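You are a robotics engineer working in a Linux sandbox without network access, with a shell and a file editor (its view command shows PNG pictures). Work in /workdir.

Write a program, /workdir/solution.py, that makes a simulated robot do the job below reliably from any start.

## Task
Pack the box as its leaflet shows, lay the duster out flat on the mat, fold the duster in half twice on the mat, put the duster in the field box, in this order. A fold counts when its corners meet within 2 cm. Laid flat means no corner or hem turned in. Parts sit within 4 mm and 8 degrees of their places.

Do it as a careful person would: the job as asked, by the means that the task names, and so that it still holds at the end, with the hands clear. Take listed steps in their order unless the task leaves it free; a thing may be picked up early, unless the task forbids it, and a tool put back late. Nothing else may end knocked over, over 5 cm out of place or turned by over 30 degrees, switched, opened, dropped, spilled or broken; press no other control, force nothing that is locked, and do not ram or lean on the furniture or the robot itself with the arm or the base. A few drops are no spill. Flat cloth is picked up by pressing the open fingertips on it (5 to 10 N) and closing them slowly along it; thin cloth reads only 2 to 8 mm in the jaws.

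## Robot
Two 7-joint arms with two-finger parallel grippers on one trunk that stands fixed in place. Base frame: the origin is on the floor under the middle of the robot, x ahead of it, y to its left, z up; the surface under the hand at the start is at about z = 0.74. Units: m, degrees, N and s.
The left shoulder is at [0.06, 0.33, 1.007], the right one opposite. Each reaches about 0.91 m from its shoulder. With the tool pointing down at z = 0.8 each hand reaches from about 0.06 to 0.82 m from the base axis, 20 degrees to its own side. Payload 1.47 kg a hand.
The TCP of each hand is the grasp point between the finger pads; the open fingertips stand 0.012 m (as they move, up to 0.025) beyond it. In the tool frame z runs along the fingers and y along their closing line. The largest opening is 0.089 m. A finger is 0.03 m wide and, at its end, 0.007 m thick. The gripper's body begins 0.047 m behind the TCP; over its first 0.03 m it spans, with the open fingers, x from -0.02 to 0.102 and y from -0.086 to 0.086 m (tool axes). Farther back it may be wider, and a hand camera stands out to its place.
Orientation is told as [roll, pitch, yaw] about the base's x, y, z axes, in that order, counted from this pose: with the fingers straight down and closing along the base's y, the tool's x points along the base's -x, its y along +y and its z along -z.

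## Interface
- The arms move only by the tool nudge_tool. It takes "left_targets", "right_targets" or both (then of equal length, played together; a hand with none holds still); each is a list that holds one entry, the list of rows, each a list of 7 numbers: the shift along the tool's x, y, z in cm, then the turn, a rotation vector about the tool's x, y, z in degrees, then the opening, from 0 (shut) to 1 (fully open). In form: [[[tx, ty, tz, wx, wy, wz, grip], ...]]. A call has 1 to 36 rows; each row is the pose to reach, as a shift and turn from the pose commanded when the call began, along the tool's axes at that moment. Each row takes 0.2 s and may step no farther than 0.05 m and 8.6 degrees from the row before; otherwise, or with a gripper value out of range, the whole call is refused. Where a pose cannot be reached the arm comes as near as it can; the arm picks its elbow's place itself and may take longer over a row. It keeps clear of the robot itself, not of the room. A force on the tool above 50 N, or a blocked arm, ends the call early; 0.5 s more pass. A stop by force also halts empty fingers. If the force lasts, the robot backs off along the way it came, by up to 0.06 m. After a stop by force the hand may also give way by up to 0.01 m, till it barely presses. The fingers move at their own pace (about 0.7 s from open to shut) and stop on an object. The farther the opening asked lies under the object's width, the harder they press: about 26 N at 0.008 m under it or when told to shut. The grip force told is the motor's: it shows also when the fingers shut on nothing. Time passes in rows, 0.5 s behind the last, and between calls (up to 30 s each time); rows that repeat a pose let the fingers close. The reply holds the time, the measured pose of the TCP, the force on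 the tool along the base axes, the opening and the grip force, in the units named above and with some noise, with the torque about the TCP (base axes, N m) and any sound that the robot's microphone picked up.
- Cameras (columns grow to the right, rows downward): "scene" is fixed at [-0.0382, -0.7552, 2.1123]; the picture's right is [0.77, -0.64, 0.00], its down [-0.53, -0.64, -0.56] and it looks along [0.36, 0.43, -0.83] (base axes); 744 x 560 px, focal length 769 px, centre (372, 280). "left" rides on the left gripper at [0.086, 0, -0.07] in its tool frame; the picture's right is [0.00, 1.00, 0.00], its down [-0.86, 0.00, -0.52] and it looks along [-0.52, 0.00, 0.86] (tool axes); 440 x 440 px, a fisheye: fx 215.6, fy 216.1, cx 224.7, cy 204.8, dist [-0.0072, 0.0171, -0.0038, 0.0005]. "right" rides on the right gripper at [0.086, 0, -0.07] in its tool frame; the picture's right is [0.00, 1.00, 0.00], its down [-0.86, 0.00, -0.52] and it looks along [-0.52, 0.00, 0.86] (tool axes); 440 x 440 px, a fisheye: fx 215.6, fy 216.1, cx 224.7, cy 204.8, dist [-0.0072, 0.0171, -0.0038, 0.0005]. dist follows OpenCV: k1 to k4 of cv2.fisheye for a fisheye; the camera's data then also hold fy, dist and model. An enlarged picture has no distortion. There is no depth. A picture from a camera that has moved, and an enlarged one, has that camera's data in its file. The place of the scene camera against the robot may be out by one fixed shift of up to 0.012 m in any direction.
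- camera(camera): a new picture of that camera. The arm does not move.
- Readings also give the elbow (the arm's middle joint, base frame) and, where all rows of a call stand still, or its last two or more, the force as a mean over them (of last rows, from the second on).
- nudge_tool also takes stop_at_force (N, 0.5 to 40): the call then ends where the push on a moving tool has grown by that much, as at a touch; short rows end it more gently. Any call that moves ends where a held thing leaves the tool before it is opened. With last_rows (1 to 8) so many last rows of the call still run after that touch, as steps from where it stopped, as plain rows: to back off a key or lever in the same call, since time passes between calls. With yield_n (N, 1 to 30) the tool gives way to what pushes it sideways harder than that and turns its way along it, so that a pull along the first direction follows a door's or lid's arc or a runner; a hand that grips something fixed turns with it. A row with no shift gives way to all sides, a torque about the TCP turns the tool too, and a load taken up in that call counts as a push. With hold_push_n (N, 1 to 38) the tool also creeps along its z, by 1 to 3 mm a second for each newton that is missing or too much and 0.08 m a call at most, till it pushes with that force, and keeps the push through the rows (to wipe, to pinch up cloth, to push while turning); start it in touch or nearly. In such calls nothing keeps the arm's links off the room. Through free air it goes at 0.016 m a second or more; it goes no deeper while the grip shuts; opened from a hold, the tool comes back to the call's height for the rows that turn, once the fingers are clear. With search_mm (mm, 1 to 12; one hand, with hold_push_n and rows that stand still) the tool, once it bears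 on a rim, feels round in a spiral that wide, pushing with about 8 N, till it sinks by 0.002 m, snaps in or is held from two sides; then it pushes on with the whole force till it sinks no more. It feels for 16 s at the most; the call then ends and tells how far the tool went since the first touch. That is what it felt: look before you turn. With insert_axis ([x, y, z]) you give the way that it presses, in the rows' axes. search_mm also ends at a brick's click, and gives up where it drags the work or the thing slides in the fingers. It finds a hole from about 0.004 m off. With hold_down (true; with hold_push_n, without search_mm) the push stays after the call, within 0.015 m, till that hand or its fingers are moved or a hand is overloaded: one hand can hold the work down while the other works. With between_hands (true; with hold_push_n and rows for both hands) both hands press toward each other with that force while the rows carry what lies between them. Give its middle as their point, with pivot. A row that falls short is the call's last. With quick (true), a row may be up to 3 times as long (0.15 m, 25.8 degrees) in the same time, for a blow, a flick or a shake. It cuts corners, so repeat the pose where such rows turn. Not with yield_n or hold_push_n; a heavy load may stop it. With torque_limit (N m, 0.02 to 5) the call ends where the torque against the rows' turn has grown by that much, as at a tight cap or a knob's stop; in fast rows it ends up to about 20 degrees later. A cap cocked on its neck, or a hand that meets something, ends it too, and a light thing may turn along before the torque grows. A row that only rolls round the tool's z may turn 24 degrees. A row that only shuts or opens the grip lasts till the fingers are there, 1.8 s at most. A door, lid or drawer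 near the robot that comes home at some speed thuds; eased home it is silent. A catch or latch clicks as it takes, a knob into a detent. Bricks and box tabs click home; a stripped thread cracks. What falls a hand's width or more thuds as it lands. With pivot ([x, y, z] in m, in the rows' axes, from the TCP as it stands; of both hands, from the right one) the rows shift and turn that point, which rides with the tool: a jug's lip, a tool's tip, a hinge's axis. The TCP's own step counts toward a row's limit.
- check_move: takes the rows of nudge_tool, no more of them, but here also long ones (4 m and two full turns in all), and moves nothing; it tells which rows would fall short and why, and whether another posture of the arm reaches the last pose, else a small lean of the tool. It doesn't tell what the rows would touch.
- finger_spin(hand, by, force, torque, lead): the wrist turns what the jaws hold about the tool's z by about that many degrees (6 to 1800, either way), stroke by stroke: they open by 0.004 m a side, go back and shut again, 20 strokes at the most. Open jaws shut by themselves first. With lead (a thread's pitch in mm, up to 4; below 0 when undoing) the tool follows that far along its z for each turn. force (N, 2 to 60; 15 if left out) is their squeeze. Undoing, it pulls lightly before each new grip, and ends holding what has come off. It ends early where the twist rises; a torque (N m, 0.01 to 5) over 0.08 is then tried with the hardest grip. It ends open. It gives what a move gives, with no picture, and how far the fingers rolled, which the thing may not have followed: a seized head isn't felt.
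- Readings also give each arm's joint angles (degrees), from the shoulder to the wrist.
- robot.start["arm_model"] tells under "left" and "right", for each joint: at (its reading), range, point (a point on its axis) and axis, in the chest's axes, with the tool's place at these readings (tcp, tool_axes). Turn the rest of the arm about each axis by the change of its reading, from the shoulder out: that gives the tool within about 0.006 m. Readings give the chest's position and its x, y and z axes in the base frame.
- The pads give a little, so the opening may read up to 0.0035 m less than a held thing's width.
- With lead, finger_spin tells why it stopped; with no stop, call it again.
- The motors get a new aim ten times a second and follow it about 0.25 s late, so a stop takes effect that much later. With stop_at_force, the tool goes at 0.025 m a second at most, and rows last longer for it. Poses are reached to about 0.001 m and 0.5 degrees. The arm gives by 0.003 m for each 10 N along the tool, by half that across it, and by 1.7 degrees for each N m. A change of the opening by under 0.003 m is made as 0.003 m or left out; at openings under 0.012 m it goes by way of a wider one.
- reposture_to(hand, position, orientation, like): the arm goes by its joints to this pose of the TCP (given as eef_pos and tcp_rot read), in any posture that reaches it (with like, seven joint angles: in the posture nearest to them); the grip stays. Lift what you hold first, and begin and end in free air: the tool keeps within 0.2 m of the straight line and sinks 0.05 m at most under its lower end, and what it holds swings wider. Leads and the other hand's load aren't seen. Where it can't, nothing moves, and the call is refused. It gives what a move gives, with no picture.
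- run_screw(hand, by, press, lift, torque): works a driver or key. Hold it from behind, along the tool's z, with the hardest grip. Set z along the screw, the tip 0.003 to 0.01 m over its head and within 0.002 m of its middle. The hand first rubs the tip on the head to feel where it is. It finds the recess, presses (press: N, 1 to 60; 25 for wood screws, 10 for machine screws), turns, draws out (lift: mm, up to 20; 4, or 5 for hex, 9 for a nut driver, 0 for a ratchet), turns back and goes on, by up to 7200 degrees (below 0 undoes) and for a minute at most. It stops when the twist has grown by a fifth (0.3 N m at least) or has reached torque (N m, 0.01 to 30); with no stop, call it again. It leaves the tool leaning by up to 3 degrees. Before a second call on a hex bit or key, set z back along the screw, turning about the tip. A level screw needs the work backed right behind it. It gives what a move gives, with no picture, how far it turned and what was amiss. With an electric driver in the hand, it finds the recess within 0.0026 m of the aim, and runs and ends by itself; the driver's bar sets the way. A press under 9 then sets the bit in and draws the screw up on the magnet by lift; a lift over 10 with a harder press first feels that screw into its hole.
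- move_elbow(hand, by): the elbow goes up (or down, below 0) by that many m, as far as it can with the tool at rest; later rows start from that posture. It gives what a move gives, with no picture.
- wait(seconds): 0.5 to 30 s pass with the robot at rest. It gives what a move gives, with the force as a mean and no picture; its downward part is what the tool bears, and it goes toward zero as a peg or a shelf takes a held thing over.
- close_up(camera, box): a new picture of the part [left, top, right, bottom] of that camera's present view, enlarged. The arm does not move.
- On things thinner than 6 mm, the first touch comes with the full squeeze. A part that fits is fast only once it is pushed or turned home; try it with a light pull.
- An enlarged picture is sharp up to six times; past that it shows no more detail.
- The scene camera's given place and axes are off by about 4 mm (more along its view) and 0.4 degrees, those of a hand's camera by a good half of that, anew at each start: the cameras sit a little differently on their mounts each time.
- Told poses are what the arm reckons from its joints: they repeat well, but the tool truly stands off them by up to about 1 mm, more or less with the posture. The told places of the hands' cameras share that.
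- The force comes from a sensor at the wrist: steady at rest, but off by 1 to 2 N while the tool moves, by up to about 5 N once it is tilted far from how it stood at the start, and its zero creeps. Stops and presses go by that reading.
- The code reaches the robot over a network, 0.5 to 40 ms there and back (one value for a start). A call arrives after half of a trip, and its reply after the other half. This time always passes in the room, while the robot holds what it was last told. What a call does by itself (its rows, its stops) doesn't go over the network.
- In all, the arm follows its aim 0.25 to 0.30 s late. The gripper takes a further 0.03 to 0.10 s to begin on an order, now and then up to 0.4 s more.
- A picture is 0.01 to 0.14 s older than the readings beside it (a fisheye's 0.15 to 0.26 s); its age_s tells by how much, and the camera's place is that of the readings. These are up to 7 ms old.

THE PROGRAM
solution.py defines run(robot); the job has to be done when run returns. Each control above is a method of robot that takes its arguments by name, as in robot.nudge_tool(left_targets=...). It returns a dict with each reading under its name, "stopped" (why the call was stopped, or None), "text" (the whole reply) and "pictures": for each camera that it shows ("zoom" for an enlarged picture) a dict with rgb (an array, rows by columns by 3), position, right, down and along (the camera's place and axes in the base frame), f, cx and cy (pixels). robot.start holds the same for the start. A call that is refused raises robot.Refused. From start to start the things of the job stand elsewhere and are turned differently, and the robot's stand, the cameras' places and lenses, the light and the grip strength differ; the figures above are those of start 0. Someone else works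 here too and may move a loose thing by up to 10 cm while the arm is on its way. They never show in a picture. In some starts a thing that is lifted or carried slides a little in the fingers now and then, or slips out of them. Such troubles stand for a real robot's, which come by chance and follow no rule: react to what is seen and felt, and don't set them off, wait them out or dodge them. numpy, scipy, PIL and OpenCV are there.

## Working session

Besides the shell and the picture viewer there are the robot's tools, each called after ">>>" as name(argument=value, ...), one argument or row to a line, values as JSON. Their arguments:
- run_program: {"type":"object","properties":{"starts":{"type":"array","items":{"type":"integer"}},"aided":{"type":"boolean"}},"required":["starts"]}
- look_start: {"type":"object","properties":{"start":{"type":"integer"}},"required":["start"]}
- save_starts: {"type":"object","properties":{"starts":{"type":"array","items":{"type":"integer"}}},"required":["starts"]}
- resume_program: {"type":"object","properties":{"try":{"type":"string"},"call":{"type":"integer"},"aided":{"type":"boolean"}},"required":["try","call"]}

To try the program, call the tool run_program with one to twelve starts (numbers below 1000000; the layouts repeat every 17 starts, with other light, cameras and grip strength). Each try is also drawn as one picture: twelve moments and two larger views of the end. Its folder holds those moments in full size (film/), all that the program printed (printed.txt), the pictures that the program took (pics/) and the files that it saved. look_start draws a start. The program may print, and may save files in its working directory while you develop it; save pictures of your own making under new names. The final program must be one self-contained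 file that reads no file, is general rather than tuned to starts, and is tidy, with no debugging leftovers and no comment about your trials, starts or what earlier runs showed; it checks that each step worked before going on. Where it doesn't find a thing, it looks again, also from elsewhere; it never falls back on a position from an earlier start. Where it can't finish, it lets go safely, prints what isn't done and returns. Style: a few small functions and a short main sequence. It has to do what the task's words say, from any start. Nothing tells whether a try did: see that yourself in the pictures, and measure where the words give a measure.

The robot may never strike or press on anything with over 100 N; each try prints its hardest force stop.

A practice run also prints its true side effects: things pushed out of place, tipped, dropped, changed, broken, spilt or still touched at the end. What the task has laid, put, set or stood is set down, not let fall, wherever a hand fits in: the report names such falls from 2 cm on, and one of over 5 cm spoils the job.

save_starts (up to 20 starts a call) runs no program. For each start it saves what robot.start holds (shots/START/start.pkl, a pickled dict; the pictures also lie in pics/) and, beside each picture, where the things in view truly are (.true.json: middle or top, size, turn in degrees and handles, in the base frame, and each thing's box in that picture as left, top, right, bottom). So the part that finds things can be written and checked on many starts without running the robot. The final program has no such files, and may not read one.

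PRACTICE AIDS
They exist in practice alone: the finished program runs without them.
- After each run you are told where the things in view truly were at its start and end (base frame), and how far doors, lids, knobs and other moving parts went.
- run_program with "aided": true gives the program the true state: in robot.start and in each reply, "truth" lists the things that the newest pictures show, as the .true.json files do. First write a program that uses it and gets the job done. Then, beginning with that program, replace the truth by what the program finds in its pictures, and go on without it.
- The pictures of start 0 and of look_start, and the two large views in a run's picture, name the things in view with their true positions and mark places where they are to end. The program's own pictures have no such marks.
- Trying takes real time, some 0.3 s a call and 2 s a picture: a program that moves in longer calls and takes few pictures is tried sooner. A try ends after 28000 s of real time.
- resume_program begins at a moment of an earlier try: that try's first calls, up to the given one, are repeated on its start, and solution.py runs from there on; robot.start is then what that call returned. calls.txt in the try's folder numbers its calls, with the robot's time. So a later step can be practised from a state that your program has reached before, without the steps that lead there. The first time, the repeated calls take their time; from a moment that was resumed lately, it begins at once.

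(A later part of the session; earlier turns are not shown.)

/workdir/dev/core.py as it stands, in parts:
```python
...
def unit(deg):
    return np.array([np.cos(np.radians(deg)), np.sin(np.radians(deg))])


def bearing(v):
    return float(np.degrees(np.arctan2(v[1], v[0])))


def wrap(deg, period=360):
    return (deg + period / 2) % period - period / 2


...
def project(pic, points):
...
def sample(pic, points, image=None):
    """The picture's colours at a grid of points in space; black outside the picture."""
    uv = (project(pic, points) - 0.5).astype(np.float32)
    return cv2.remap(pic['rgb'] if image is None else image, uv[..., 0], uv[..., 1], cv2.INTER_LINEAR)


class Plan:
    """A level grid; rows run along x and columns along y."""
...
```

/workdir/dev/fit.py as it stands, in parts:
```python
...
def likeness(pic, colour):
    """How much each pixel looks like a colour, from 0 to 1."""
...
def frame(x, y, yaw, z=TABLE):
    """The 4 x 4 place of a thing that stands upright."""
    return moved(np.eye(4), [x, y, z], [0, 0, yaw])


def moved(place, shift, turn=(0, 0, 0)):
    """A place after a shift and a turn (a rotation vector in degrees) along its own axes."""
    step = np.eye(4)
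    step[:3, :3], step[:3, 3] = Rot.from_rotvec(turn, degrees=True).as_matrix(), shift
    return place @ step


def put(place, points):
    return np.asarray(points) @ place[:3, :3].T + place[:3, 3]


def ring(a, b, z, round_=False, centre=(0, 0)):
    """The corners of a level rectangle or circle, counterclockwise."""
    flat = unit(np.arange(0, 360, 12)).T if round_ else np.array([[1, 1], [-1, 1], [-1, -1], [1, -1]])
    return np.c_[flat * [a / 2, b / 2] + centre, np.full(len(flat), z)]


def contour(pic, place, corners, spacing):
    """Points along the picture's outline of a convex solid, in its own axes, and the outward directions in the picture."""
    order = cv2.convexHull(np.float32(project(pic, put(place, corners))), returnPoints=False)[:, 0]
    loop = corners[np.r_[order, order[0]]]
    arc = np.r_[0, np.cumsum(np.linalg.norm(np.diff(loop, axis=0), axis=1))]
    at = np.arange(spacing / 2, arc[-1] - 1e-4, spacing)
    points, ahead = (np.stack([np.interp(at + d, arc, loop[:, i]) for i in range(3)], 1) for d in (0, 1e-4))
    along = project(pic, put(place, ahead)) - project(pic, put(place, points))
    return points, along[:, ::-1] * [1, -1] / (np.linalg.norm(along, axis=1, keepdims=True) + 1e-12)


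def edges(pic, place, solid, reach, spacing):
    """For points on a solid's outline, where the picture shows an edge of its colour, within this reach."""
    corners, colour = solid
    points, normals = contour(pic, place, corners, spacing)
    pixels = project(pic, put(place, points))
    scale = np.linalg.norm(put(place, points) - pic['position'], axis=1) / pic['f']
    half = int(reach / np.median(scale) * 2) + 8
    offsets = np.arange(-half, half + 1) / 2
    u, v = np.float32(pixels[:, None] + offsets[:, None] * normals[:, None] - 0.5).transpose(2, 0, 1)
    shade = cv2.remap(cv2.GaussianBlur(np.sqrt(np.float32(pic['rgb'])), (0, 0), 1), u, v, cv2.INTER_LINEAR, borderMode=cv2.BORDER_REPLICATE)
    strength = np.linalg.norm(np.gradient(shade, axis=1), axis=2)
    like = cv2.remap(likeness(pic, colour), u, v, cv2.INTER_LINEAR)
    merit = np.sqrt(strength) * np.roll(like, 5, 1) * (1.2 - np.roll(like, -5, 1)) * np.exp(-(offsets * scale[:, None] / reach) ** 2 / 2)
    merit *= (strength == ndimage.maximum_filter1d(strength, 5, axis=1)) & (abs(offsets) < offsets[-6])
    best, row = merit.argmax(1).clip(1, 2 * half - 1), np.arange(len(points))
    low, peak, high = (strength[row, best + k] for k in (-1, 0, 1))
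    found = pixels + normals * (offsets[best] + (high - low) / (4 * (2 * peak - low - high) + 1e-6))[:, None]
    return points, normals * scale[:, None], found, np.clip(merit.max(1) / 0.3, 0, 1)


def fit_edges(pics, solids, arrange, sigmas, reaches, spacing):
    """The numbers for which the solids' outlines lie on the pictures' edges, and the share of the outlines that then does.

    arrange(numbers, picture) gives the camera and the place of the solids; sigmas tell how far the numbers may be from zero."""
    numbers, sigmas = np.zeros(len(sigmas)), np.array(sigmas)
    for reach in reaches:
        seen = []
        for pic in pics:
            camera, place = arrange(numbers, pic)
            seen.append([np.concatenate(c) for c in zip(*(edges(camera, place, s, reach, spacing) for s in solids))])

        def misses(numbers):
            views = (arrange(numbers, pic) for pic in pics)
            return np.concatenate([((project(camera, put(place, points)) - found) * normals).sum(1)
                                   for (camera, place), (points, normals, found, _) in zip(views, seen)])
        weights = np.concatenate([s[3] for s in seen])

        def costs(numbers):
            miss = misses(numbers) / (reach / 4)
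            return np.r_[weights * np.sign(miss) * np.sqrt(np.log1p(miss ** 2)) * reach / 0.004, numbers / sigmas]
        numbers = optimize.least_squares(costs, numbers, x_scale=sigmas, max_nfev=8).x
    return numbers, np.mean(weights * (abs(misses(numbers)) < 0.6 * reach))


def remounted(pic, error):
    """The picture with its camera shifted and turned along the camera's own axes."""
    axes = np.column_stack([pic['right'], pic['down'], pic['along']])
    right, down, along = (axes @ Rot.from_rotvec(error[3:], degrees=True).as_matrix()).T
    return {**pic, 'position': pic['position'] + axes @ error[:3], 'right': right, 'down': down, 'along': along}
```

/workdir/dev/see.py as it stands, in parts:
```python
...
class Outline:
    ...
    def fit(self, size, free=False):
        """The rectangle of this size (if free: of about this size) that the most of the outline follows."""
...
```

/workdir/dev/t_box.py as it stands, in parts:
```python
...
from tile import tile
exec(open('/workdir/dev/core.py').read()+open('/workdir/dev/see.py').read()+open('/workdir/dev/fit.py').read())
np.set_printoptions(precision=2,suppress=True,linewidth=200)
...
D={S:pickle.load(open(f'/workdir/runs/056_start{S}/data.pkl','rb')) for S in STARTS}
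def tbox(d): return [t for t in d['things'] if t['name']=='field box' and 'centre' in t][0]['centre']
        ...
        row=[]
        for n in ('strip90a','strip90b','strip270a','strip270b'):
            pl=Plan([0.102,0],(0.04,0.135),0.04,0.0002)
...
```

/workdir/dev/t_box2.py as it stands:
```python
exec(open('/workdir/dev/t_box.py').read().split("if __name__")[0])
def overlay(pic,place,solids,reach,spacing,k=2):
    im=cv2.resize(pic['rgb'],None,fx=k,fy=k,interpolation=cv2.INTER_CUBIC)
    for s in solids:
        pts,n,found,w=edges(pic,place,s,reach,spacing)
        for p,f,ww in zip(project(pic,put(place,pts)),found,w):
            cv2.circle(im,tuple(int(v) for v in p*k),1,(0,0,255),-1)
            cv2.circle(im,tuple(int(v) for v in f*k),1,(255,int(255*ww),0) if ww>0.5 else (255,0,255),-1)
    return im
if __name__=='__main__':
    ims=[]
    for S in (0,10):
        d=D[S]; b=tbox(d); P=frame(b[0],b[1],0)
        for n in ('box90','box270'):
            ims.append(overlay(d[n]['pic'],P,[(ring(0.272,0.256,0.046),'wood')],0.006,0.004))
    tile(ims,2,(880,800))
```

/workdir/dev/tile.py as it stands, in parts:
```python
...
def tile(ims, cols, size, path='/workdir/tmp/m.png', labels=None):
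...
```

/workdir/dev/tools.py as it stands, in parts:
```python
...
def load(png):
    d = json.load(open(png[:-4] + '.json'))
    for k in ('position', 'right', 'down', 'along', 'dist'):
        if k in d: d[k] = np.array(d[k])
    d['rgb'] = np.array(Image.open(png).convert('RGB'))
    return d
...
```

View /workdir/tmp/m.png

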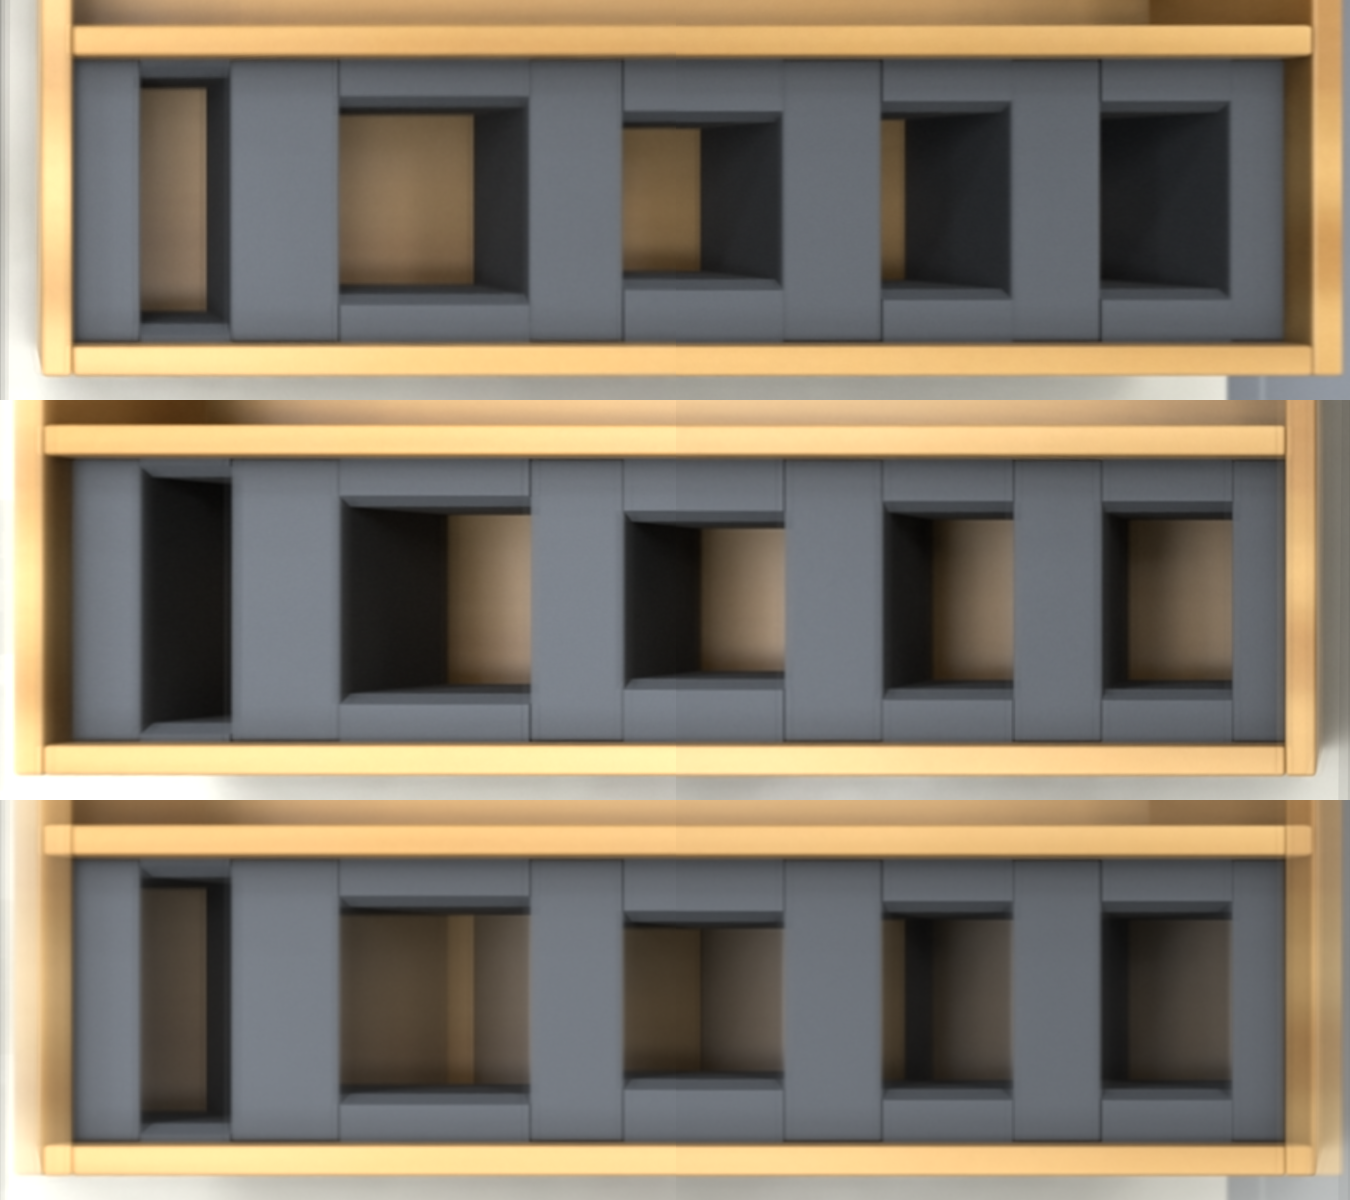

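```bash
cd /workdir; python3 - <<'EOF'
s=open('dev/fit.py').read()
s=s.replace('''    like = cv2.remap(likeness(pic, colour), u, v, cv2.INTER_LINEAR)
    merit = np.sqrt(strength) * np.roll(like, 5, 1) * (1.2 - np.roll(like, -5, 1)) * np.exp(-(offsets * scale[:, None] / reach) ** 2 / 2)
    merit *= (strength == ndimage.maximum_filter1d(strength, 5, axis=1)) & (abs(offsets) < offsets[-6])
''','''    merit = np.sqrt(strength) * np.exp(-(offsets * scale[:, None] / reach) ** 2 / 2)
    merit *= (strength == ndimage.maximum_filter1d(strength, 5, axis=1)) & (abs(offsets) < offsets[-6])
    if colour:
        like = cv2.remap(likeness(pic, colour), u, v, cv2.INTER_LINEAR)
        merit *= np.roll(like, 5, 1) * (1.2 - np.roll(like, -5, 1))
''')
s=s.replace('''def contour(pic''','''def prism(a, b, low, high, round_=False):
    return np.vstack([ring(a, b, low, round_), ring(a, b, high, round_)])


def contour(pic''')
s=s.replace("def fit_edges(pics, solids, arrange, sigmas, reaches, spacing):","def fit_edges(pics, stages, arrange, sigmas, spacing):")
s=s.replace("    for reach in reaches:\n","    for reach, solids in stages:\n")
open('dev/fit.py','w').write(s)
EOF
cat > dev/t_box3.py <<'EOF'
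exec(open('/workdir/dev/t_box2.py').read().rsplit("if __name__",1)[0])
SLOTS=[(0.0976,0.034,0.024),(0.0538,0.034,0.024),(0.005,0.03,0.03),(-0.0489,0.036,0.036),(-0.0987,0.048,0.016)]
rim=[(prism(0.2704,0.2544,0.003,0.046),'wood')]
foam=[(ring(0.0566,0.2424,0.043,centre=(0.1009,0)),'dark')]
slots=[(ring(a+0.005,b+0.002,0.04,centre=(0.1009,y)),None) for y,a,b in SLOTS]
ST=[(0.006,rim),(0.003,rim+foam),(0.0015,rim+foam+slots),(0.0008,rim+foam+slots)]
prof=[]
for S,d in D.items():
    b=tbox(d); P=frame(b[0],b[1],0)
    arr=lambda v,pic:(remounted(pic,v[3:]),moved(P,[v[0],v[1],0],[0,0,v[2]]))
    res=[]
    for names in (('box90','box270'),('box90','late','strip90a','strip90b','strip270a','strip270b')):
        pics=[d[n]['pic'] for n in names]
        t=time.time()
        v,q=fit_edges(pics,ST,arr,[0.02,0.02,5,.003,.003,.003,.25,.25,.25],0.003)
        if __name__=='__main__' and 'quiet' not in dir(): print(S,v*[1e3,1e3,1,1e3,1e3,1e3,1,1,1],round(q,2),round(time.time()-t,2))
        if len(names)==2: d['mount']=v[3:]; d['place']=arr(v,pics[0])[1]
    row=[]
    for n in ('strip90a','strip90b','strip270a','strip270b'):
        pl=Plan([0.1009,0],(0.04,0.135),0.04,0.0002)
        row.append(sample(remounted(d[n]['pic'],d['mount']),put(d['place'],pl.points)).astype(float))
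    prof.append([np.where(np.arange(1350)[:,None]>675,row[0],row[1]),np.where(np.arange(1350)[:,None]>675,row[2],row[3])])
m=np.mean(prof,(0,1)).sum(2)
from scipy.signal import find_peaks
g=ndimage.gaussian_gradient_magnitude(m[130:270].mean(0),1.5); print((find_peaks(g,height=3)[0]*0.2-135).round(1))
g=ndimage.gaussian_gradient_magnitude(m[:,450:520].mean(1),1.5); print((find_peaks(g,height=2)[0]*0.2-40).round(1))
pickle.dump({S:(d['mount'],d['place']) for S,d in D.items()},open('/workdir/tmp/mounts.pkl','wb'))
# side views of the parts, on the plane through the axis / the near face
ims={}
for S,d in D.items():
    for k in range(5):
        e=d[f'part{k}']; t=e['truth']; pic=remounted(e['pic'],d['mount']); c=np.array(t['centre'])
        yaw=bearing(pic['position']-c) if t['name'][0] in 'gp' else t['yaw']+(180 if unit(t['yaw'])@(pic['position']-c)[:2]<0 else 0)
        if t['name'][0] in 'fc' and abs(wrap(yaw-bearing(pic['position']-c)))>5: continue
        Pp=frame(c[0],c[1],yaw)
        y,z=np.meshgrid(np.arange(-0.03,0.03,0.0002),np.arange(0.14,-0.005,-0.0002))
        ims.setdefault(t['name'],[]).append(sample(pic,put(Pp,np.dstack([np.full_like(y,t['size'][0]/2),y,z]))).astype(float))
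        x,y=np.meshgrid(np.arange(-0.03,0.03,0.0002),np.arange(-0.03,0.03,0.0002),indexing='ij')
        for top in {'f':(0.111,0.104),'g':(0.102,0.082),'p':(0.135,),'c':(0.076,)}[t['name'][0]]:
            ims.setdefault((t['name'],top),[]).append(sample(pic,put(Pp,np.dstack([x,y,np.full_like(y,top)]))).astype(float))
A=np.hstack([np.mean(v,0) for k,v in ims.items() if isinstance(k,str)]); B=np.hstack([np.mean(v,0) for k,v in ims.items() if not isinstance(k,str)])
out=np.zeros((A.shape[0]+300,1800,3)); out[:A.shape[0],:A.shape[1]]=A; out[A.shape[0]:]=B
print(list(ims)); cv2.imwrite('/workdir/tmp/m.png',np.uint8(np.clip(out*1.3,0,255))[...,::-1])
EOF
python3 dev/t_box3.py
```

```text
0 [ 0.88 -0.31  0.05 -1.37 -2.19 -0.18  0.1  -0.19 -0.09] 0.54 0.24
0 [ 0.83  0.51  0.14  1.35 -2.02 -1.75 -0.18 -0.64 -0.41] 0.43 0.67
1 [-0.01 -0.68  0.25 -1.15  0.96  3.17 -0.02 -0.29 -0.16] 0.61 0.24
1 [-0.01 -0.54  0.18 -0.94  0.67  3.13 -0.1  -0.31 -0.17] 0.42 0.73
2 [ 0.29  0.04 -0.11 -1.93 -0.3   3.3   0.03  0.16  0.14] 0.51 0.26
2 [ 0.3   0.67 -0.08 -0.42 -0.23  2.18 -0.19 -0.09 -0.05] 0.42 0.76
4 [-0.02 -1.16 -0.03  1.94  1.93  3.19  0.19  0.05 -0.01] 0.47 0.19
4 [-0.12 -0.53 -0.05  1.5   0.83  2.25 -0.19  0.14  0.06] 0.4 0.6
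5 [ 0.38 -0.35 -0.09  0.4  -2.75  1.23 -0.22  0.07  0.03] 0.6 0.19
5 [ 0.4  -0.37 -0.06  0.56 -2.65  1.07 -0.22  0.05  0.02] 0.41 0.57
7 [ 0.38  0.21 -0.04 -1.06 -1.48  5.06  0.04 -0.09 -0.04] 0.58 0.23
7 [ 0.45  0.09 -0.05 -0.9  -1.77  4.88 -0.   -0.12 -0.06] 0.39 0.69
8 [-0.14 -0.8   0.01 -2.2  -1.89  2.69  0.05  0.11  0.11] 0.59 0.21
8 [-0.23 -0.62  0.05 -2.02 -2.6   2.39 -0.12  0.08  0.09] 0.41 0.64
9 [-0.05 -0.03 -0.13 -0.41 -3.16 -1.57 -0.37  0.1   0.07] 0.58 0.18
9 [-0.07 -0.01 -0.15 -1.13 -2.55 -1.72 -0.28  0.24  0.17] 0.41 0.5
11 [-0.48 -0.49  0.12 -1.59 -0.39  4.66 -0.36 -0.14 -0.06] 0.58 0.22
11 [-0.44 -0.53  0.13 -1.51 -0.45  4.5  -0.38 -0.15 -0.07] 0.41 0.67
13 [ 0.63  0.49  0.05  0.65 -0.31  7.51 -0.35 -0.1  -0.07] 0.64 0.17
13 [ 0.67  0.42  0.07  0.64 -0.67  7.32 -0.41 -0.09 -0.07] 0.42 0.51
15 [ 0.48 -0.67  0.07 -0.75 -2.41  0.69 -0.45  0.12  0.09] 0.55 0.2
15 [ 0.52 -1.68  0.1  -0.83 -1.81  0.78 -0.13  0.11  0.09] 0.31 0.61
16 [ 0.75 -0.21  0.13  1.7  -1.47  3.54 -0.07 -0.28 -0.2 ] 0.53 0.24
16 [ 0.75  0.03  0.1   0.94 -2.02  2.67 -0.25 -0.14 -0.11] 0.4 0.75
[-134.6 -133.2 -127.4 -124.4 -121.  -119.8 -107.6 -105.   -94.2  -89.4  -87.   -67.8  -65.6  -46.   -41.   -30.   -11.    -9.2    4.2    6.    20.6   40.6   42.    45.    66.2   84.2   85.6   90.2
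  110.   120.2  121.2  122.2  125.6  127.   128. ]
[-39.4 -36.8 -34.4 -28.8 -26.  -20.4 -18.4 -16.6  14.4  16.8  18.8  21.   27.6  29.2  34.8  37.6]
['flight pack', ('flight pack', 0.111), ('flight pack', 0.104), 'glue bottle', ('glue bottle', 0.102), ('glue bottle', 0.082), 'propeller tube', ('propeller tube', 0.135), 'cell checker', ('cell checker', 0.076)]
```

View /workdir/tmp/m.png

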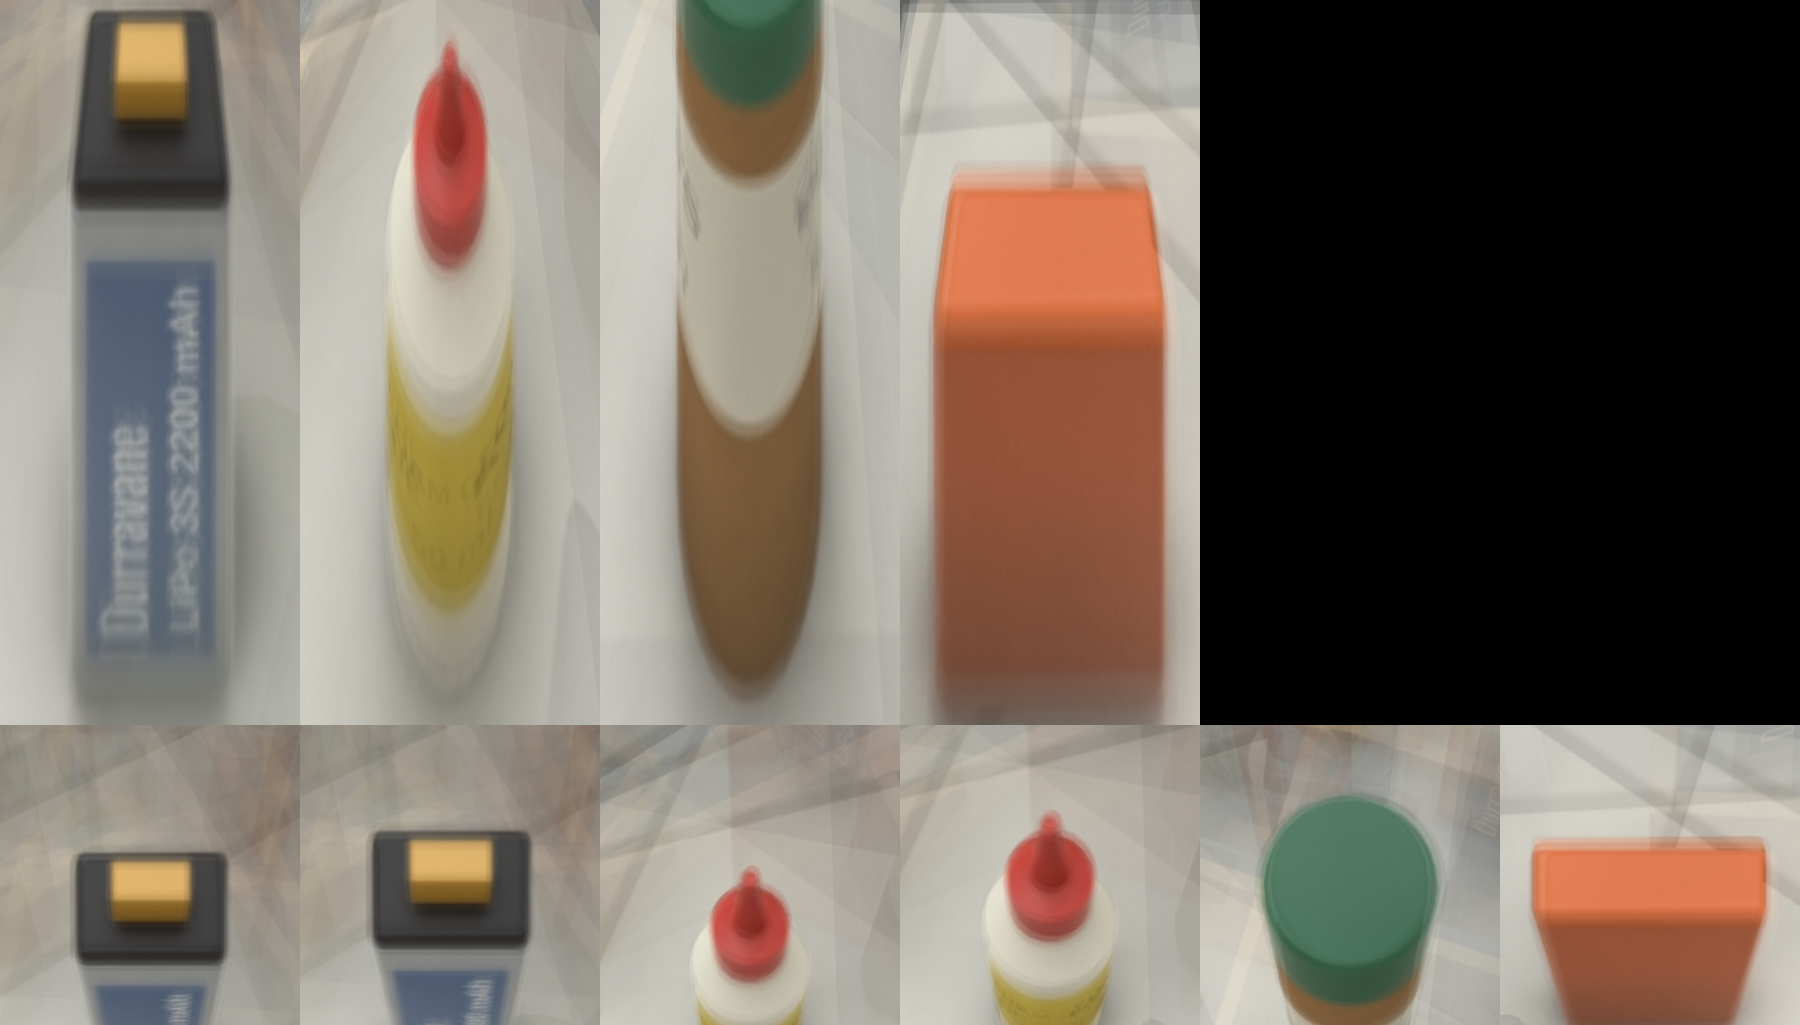

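```bash
cd /workdir; cat > dev/t_box4.py <<'EOF'
exec(open('/workdir/dev/t_box2.py').read().rsplit("if __name__",1)[0])
SLOTS=[(0.0976,0.034,0.024),(0.0538,0.034,0.024),(0.005,0.03,0.03),(-0.0489,0.036,0.036),(-0.0987,0.048,0.016)]
rim=[(prism(0.2704,0.2544,0.003,0.046),'wood')]
foam=[(ring(0.0566,0.2424,0.043,centre=(0.1009,0)),'dark')]
slots=[(ring(a+0.005,b+0.002,0.04,centre=(0.1009,y)),None) for y,a,b in SLOTS]
# residuals with no calibration, averaged over starts
for n in ('box90','box270'):
  print(n)
  for name,s in zip(['rim','foam',1,2,3,4,5],rim+foam+slots):
    R={}
    for S,d in D.items():
        M=pickle.load(open('/workdir/tmp/mounts.pkl','rb'))[S]
        pic=remounted(d[n]['pic'],M[0]); P=M[1]
        pts,nn,found,w=edges(pic,P,s,0.0015,0.002)
        miss=((found-project(pic,put(P,pts)))*nn).sum(1)*1e3
        c=s[0].mean(0); h=abs(s[0]-c).max(0); rel=(pts-c)[:,:2]/h[:2]
        for key,m in (('x+',rel[:,0]>0.999),('x-',rel[:,0]<-0.999),('y+',rel[:,1]>0.999),('y-',rel[:,1]<-0.999)):
            if (m&(w>0.3)).any(): R.setdefault(key,[]).append(np.median(miss[m&(w>0.3)]))
    print(' ',name,' '.join(f'{k} {np.median(v):+.2f}±{np.std(v):.2f}({len(v)})' for k,v in R.items()))
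d=D[13]; M=pickle.load(open('/workdir/tmp/mounts.pkl','rb'))
tile([overlay(remounted(D[S][n]['pic'],M[S][0]),M[S][1],rim+foam+slots,0.0015,0.003) for S in (0,13) for n in ('box90','box270')],2,(880,800))
EOF
python3 dev/t_box4.py
```

```text
box90
  rim x+ -0.02±0.07(12) x- +0.17±0.19(12) y+ -0.11±0.53(12) y- -0.06±0.26(12)
  foam x+ +0.74±0.20(12) x- +0.03±0.06(12) y+ +2.02±0.49(12) y- -0.05±0.11(12)
  1 x+ -1.63±0.36(12) x- -1.56±0.46(12) y+ -0.34±0.57(12) y- +0.06±0.39(12)
  2 x+ -1.49±0.20(12) x- -0.94±0.28(12) y+ -0.25±0.45(12) y- +0.26±0.27(12)
  3 x+ -0.91±0.47(12) x- -0.58±0.08(12) y+ -0.23±0.28(12) y- +0.25±0.19(12)
  4 x+ -1.26±0.12(12) x- -0.94±0.32(12) y+ -0.02±0.21(12) y- -0.03±0.15(12)
  5 x+ -1.89±0.16(12) x- +2.12±0.10(12) y+ +0.44±0.14(12) y- -0.09±0.11(12)
box270
  rim x+ -0.08±0.16(12) x- +0.09±0.28(12) y+ -0.11±0.60(12) y- -0.16±1.17(12)
  foam x+ +0.85±0.27(12) x- -0.01±0.06(12) y+ +0.02±0.83(12) y- +1.64±1.17(12)
  1 x+ -1.33±1.03(12) x- -0.49±0.16(12) y+ -0.11±0.75(12) y- -0.09±0.80(12)
  2 x+ -1.39±0.13(12) x- -0.79±0.22(12) y+ +0.04±0.73(12) y- -0.25±0.83(12)
  3 x+ -1.27±0.26(12) x- -0.87±0.35(12) y+ +0.39±0.68(12) y- -0.31±0.89(12)
  4 x+ -1.22±0.19(12) x- -1.32±0.33(12) y+ +0.41±0.62(12) y- -0.61±0.77(12)
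  5 x+ -0.49±1.97(12) x- +2.01±0.21(12) y+ +0.01±1.00(12) y- -0.42±1.17(12)
```

View /workdir/tmp/m.png

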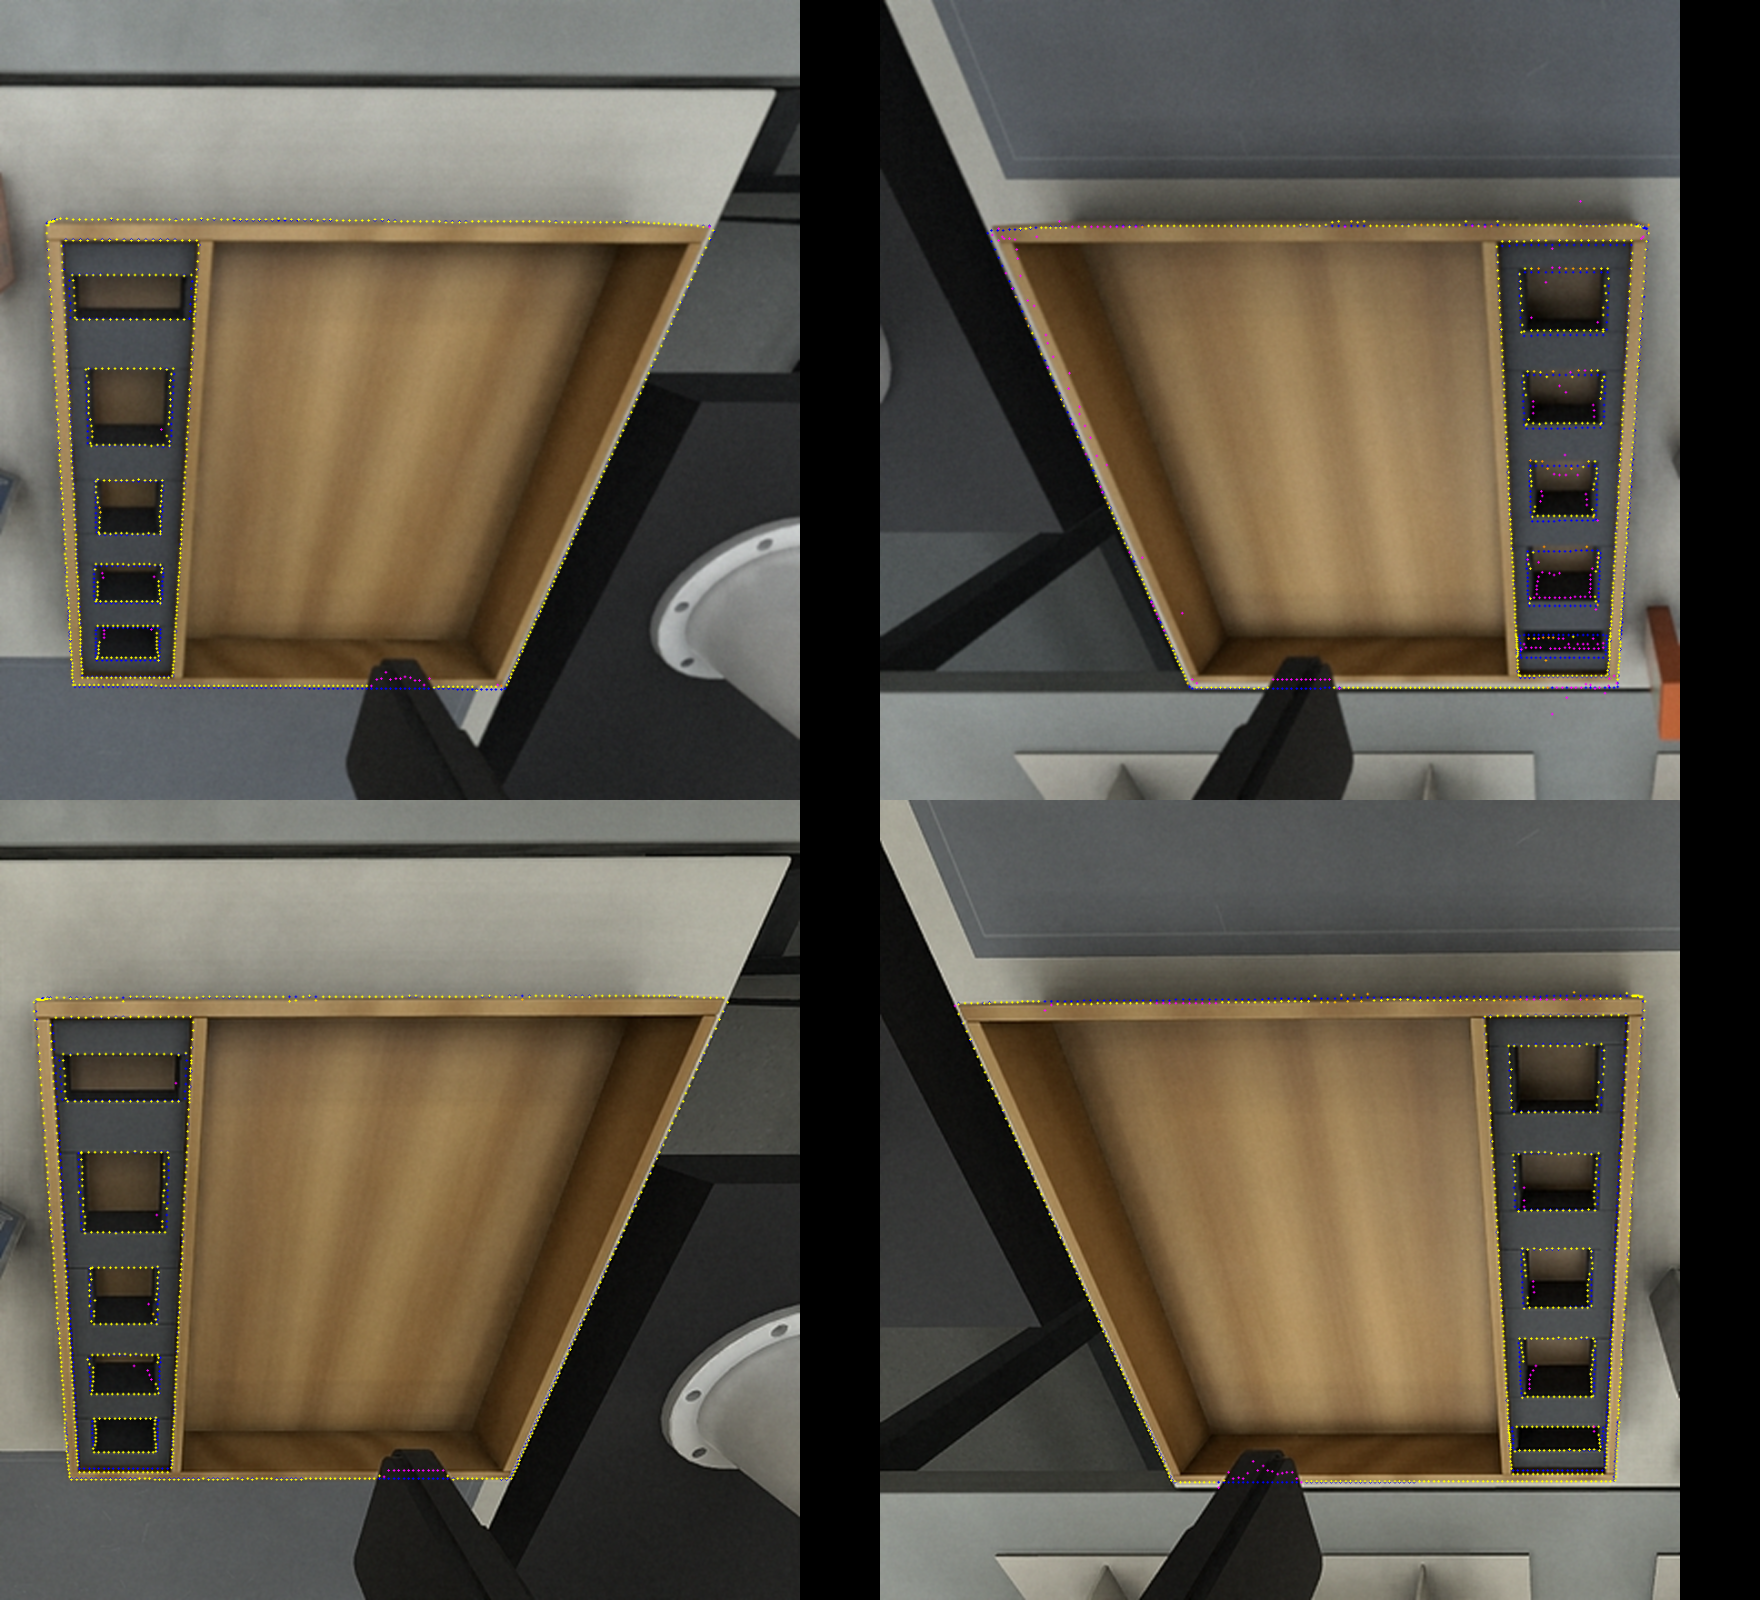

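```bash
cd /workdir; cat > dev/t_box5.py <<'EOF'
exec(open('/workdir/dev/t_box2.py').read().rsplit("if __name__",1)[0])
SLOTS=[(0.0976,0.034,0.024),(0.0538,0.034,0.024),(0.005,0.03,0.03),(-0.0489,0.036,0.036),(-0.0987,0.048,0.016)]
rim=[(ring(0.2704,0.2544,0.046),'wood')]
foam=[(ring(0.0566,0.2424,0.046,centre=(0.1009,0)),'dark')]
slots=[(ring(a+0.003,b+0.002,0.04,centre=(0.1009,y)),None) for y,a,b in SLOTS]
ST=[(0.006,rim+foam),(0.003,foam+slots),(0.0015,rim+foam+slots),(0.0008,rim+foam+slots)]
V=[];M={}
for S,d in D.items():
    b=tbox(d); P=frame(b[0],b[1],0)
    arr=lambda v,pic:(remounted(pic,v[3:]),moved(P,[v[0],v[1],0],[0,0,v[2]]))
    for names in (('box90','box270'),('box90','late')):
        pics=[d[n]['pic'] for n in names]
        v,q=fit_edges(pics,ST,arr,[0.02,0.02,5,.003,.003,.003,.25,.25,.25],0.003)
        print(S,v*[1e3,1e3,1,1e3,1e3,1e3,1,1,1],round(q,2))
    V.append(v*[1e3,1e3,1,1e3,1e3,1e3,1,1,1]); M[S]=(v[3:],arr(v,pics[0])[1])
print(np.mean(V,0),np.std(V,0))
pickle.dump(M,open('/workdir/tmp/mounts.pkl','wb'))
for n in ('box90','late','strip90a','strip90b','strip270a','strip270b'):
  print(n)
  for name,s in zip(['rim','foam',1,2,3,4,5],rim+foam+slots):
    R={}
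    for S,d in D.items():
        pic=remounted(d[n]['pic'],M[S][0]); P=M[S][1]
        pts,nn,found,w=edges(pic,P,s,0.0015,0.002)
        miss=((found-project(pic,put(P,pts)))*nn).sum(1)*1e3
        uv=project(pic,put(P,pts)); w=w*((uv>8)&(uv<np.array(pic['rgb'].shape[1::-1])-8)).all(1)
        c=s[0].mean(0); h=abs(s[0]-c).max(0); rel=(pts-c)[:,:2]/h[:2]
        for key,m in (('x+',rel[:,0]>0.999),('x-',rel[:,0]<-0.999),('y+',rel[:,1]>0.999),('y-',rel[:,1]<-0.999)):
            if (m&(w>0.3)).sum()>4: R.setdefault(key,[]).append(np.median(miss[m&(w>0.3)]))
    if R: print(' ',name,' '.join(f'{k} {np.median(v):+.2f}±{np.std(v):.2f}' for k,v in R.items()))
EOF
python3 dev/t_box5.py
```

```text
0 [ 0.93  0.8   0.02 -3.27 -1.66 -1.47 -0.07  0.16  0.16] 0.72
0 [ 0.97  0.73  0.04 -3.2  -1.66 -1.56 -0.07  0.14  0.15] 0.71
1 [ 0.14 -0.56  0.19 -1.3   0.6   3.18 -0.1  -0.26 -0.13] 0.76
1 [ 0.16 -0.59  0.23 -1.23  0.6   3.24 -0.11 -0.28 -0.14] 0.78
2 [ 0.44  0.55  0.01  0.18  0.15  2.02 -0.12 -0.2  -0.13] 0.81
2 [ 0.49  0.52  0.03  0.1   0.13  2.07 -0.12 -0.2  -0.12] 0.82
4 [ 0.15 -0.74  0.07  2.39  0.36  2.8  -0.27 -0.02 -0.05] 0.69
4 [ 0.12 -0.84  0.09  2.37  0.23  2.77 -0.28 -0.01 -0.05] 0.68
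5 [ 0.56 -0.6   0.05  0.95 -3.03  1.38 -0.27 -0.02 -0.03] 0.68
5 [ 0.51 -0.64  0.1   1.07 -3.09  1.31 -0.28 -0.04 -0.04] 0.7
7 [ 0.48  0.79  0.01 -1.01 -1.54  5.27 -0.05 -0.1  -0.05] 0.67
7 [ 0.63  0.66  0.05 -1.08 -1.55  5.31 -0.04 -0.11 -0.05] 0.67
8 [-0.06 -0.54 -0.01 -2.16 -2.88  2.38 -0.15  0.09  0.1 ] 0.69
8 [-0.09 -0.37 -0.03 -2.29 -2.58  2.58 -0.11  0.12  0.11] 0.69
9 [ 0.15 -0.17 -0.07  0.09 -0.52 -2.8   0.06  0.   -0.  ] 0.69
9 [ 0.13 -0.13 -0.07  0.02 -0.61 -2.84  0.04  0.02  0.01] 0.71
11 [-0.26 -0.69  0.2  -1.13 -0.51  4.78 -0.38 -0.22 -0.11] 0.71
11 [-0.27 -0.78  0.25 -0.97 -0.56  4.71 -0.39 -0.24 -0.13] 0.7
13 [ 0.82  0.56  0.04  0.36 -1.04  7.21 -0.45 -0.06 -0.05] 0.69
13 [ 0.85  0.12  0.23  0.99 -0.73  7.54 -0.4  -0.17 -0.12] 0.69
15 [ 0.7  -0.98  0.24 -0.02 -2.47  0.84 -0.45 -0.01 -0.  ] 0.68
15 [ 0.76 -1.07  0.26 -0.18 -2.63  0.87 -0.47  0.01  0.01] 0.69
16 [ 0.91  0.14  0.05 -0.25 -1.31  2.04 -0.14  0.07  0.04] 0.72
16 [ 0.97  0.15  0.09 -0.27 -1.44  2.01 -0.17  0.07  0.04] 0.71
[ 0.44 -0.19  0.11 -0.39 -1.16  2.33 -0.2  -0.06 -0.03] [0.4  0.59 0.11 1.45 1.15 2.71 0.15 0.13 0.09]
box90
  rim x+ -0.14±0.08 x- +0.13±0.22 y+ +0.02±0.16 y- -0.06±0.30
  foam x+ +0.25±0.11 x- -0.03±0.07 y+ -0.01±0.18 y- +0.32±0.19
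  1 x+ -0.78±0.40 x- -0.60±0.53 y+ -0.26±0.16 y- -0.07±0.17
  2 x+ -0.68±0.30 x- -0.54±0.48 y+ -0.15±0.16 y- +0.12±0.18
  3 x+ -0.36±0.27 x- +0.55±0.17 y+ -0.26±0.19 y- +0.14±0.12
  4 x+ -0.62±0.23 x- -0.31±0.35 y+ -0.00±0.15 y- +0.01±0.14
  5 x+ -1.15±0.16 x- -1.20±0.08 y+ +0.30±0.21 y- +0.00±0.19
late
  rim x+ -0.22±0.08 x- +0.21±0.54 y+ -0.23±0.17 y- -0.15±0.86
  foam x+ +0.41±0.18 x- -0.13±0.08 y+ +0.11±0.15 y- +0.06±0.38
  1 x+ -0.46±0.13 x- +0.34±0.49 y+ -0.34±0.14 y- +0.07±0.14
  2 x+ -0.44±0.14 x- -0.46±0.45 y+ -0.10±0.12 y- +0.00±0.13
  3 x+ -0.29±0.18 x- +0.03±0.36 y+ +0.13±0.13 y- -0.04±0.18
  4 x+ -0.66±0.24 x- -0.68±0.18 y+ +0.15±0.22 y- -0.24±0.30
  5 x+ -1.46±0.24 x- -1.52±0.27 y+ -0.02±0.38 y- -0.21±0.34
strip90a
  rim x+ +0.02±0.17 y+ -0.20±0.15
  foam x+ +0.38±0.15 x- -0.17±0.13 y+ -0.10±0.16
  1 x+ -0.61±0.17 x- +0.08±0.84 y+ -0.32±0.15 y- +0.31±0.14
  2 x+ -0.58±0.14 x- +0.58±0.92 y+ -0.36±0.13 y- +0.42±0.11
  3 x+ -0.56±0.14 x- +0.97±0.90 y+ -0.32±0.10 y- +0.36±0.10
strip90b
  rim x+ -0.26±0.28 y- +0.21±0.38
  foam x+ +0.20±0.26 x- +0.01±0.24 y- +0.23±0.24
  3 x+ -0.65±0.45 x- +0.24±0.95 y- +0.36±0.10
  4 x+ -0.77±0.45 x- -1.07±0.24 y+ -0.09±0.09 y- +0.18±0.11
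  5 x+ -0.97±0.45 x- -1.27±0.28 y+ +0.25±0.17 y- +0.03±0.21
strip270a
  rim x+ -0.33±0.14 y+ +0.46±0.68
  foam x+ +0.28±0.18 x- +0.06±0.19 y+ +0.22±0.19
  1 x+ -0.74±0.22 x- -1.05±0.96 y+ -0.24±0.13 y- +0.17±0.10
  2 x+ -0.80±0.18 x- -0.95±0.92 y+ +0.03±0.13 y- -0.02±0.12
  3 x+ -0.86±0.16 x- -0.92±0.37 y+ +0.20±0.15 y- -0.07±0.20
strip270b
  rim x+ -0.43±0.14 y- -0.17±0.38
  foam x+ +0.05±0.16 x- +0.27±0.11 y- +0.07±0.37
  3 x+ -0.87±0.17 x- -0.94±0.13 y- -0.19±0.18
  4 x+ -0.94±0.14 x- -0.88±0.12 y+ +0.35±0.23 y- -0.32±0.27
  5 x+ -1.27±0.16 x- -0.87±0.13 y+ +0.27±0.33 y- -0.25±0.33
```

```bash
cd /workdir; sed -i 's/^SLOTS=.*/SLOTS=[(0.0982,0.034,0.024),(0.0541,0.034,0.024),(0.005,0.03,0.03),(-0.0492,0.036,0.036),(-0.0993,0.048,0.016)]/; s/0.2704,0.2544/0.272,0.256/; s/0.0566,0.2424/0.0572,0.244/; s/0.1009/0.1016/g; s/a+0.003/a+0.002/' dev/t_box5.py; python3 dev/t_box5.py | sed -n '25,41p'
cat > dev/t_part.py <<'EOF'
exec(open('/workdir/dev/t_box2.py').read().rsplit("if __name__",1)[0])
M=pickle.load(open('/workdir/tmp/mounts.pkl','rb'))
rows={}
for S,d in D.items():
    for k in range(5):
        e=d[f'part{k}']; t=e['truth']; pic=remounted(e['pic'],M[S][0]); c=np.array(t['centre'])
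        yaw=bearing(pic['position']-c) if t['name'][0] in 'gp' else t['yaw']+(180 if unit(t['yaw'])@(pic['position']-c)[:2]<0 else 0)
        if t['name'][0] in 'fc' and abs(wrap(yaw-bearing(pic['position']-c)))>5: continue
        Pp=frame(c[0],c[1],yaw)
        y,z=np.meshgrid(np.arange(-0.03,0.03,0.0002),np.arange(0.14,-0.005,-0.0002))
        rows.setdefault(t['name'],[]).append(sample(pic,put(Pp,np.dstack([np.full_like(y,t['size'][0]/2),y,z]))).astype(float))
A=np.uint8(np.clip(np.hstack([np.median(v,0) for v in rows.values()])*1.3,0,255)).copy()
for z in range(0,140,10):
    cv2.line(A,(0,700-z*5),(1200,700-z*5),(255,0,0),1) if z%20==0 else None; cv2.putText(A,str(z),(0,700-z*5),0,0.4,(0,0,0))
B=np.zeros((725,600,3),np.uint8)
for S in (4,13):
    e=[D[S][f'part{k}'] for k in range(5) if D[S][f'part{k}']['truth']['name'][0]=='c'][0]
import json
from PIL import Image
p=Image.open('/workdir/runs/002_start15/pics/006_zoom.png').convert('RGB').crop((0,100,110,230)).resize((600,709),Image.BICUBIC); B[:709]=np.array(p)
cv2.imwrite('/workdir/tmp/m.png',np.hstack([A,B])[...,::-1])
EOF
python3 dev/t_part.py
```

```text
[-0.13 -0.19  0.1  -0.03 -0.71  0.22 -0.16 -0.13 -0.08] [0.39 0.59 0.09 0.98 1.02 2.89 0.19 0.12 0.07]
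box90
  rim x+ -0.07±0.09 x- +0.20±0.34 y+ +0.05±0.21 y- +0.01±0.30
  foam x+ +0.06±0.06 x- -0.05±0.08 y+ -0.00±0.18 y- +0.31±0.23
  1 x+ -0.28±0.37 x- +0.06±0.53 y+ -0.16±0.20 y- -0.02±0.18
  2 x+ -0.18±0.28 x- -0.11±0.39 y+ -0.01±0.18 y- +0.11±0.20
  3 x+ +0.18±0.27 x- +1.26±0.28 y+ -0.01±0.19 y- +0.21±0.16
  4 x+ +0.02±0.22 x- +0.42±0.38 y+ +0.17±0.12 y- +0.12±0.11
  5 x+ -0.43±0.12 x- -0.43±0.14 y+ +0.32±0.23 y- +0.04±0.19
late
  rim x+ -0.22±0.10 x- +0.01±0.60 y+ -0.17±0.15 y- -0.12±0.71
  foam x+ +0.08±0.08 x- -0.06±0.06 y+ +0.17±0.16 y- +0.16±0.37
  1 x+ -0.01±0.12 x- -0.29±0.52 y+ -0.10±0.15 y- +0.11±0.12
  2 x+ -0.03±0.17 x- -0.22±0.18 y+ +0.06±0.13 y- +0.03±0.11
  3 x+ +0.06±0.21 x- +0.09±0.55 y+ +0.24±0.15 y- -0.01±0.20
  4 x+ -0.21±0.22 x- -0.09±0.18 y+ +0.32±0.24 y- -0.14±0.25
  5 x+ -0.91±0.20 x- -0.95±0.21 y+ -0.12±0.45 y- -0.17±0.29
```

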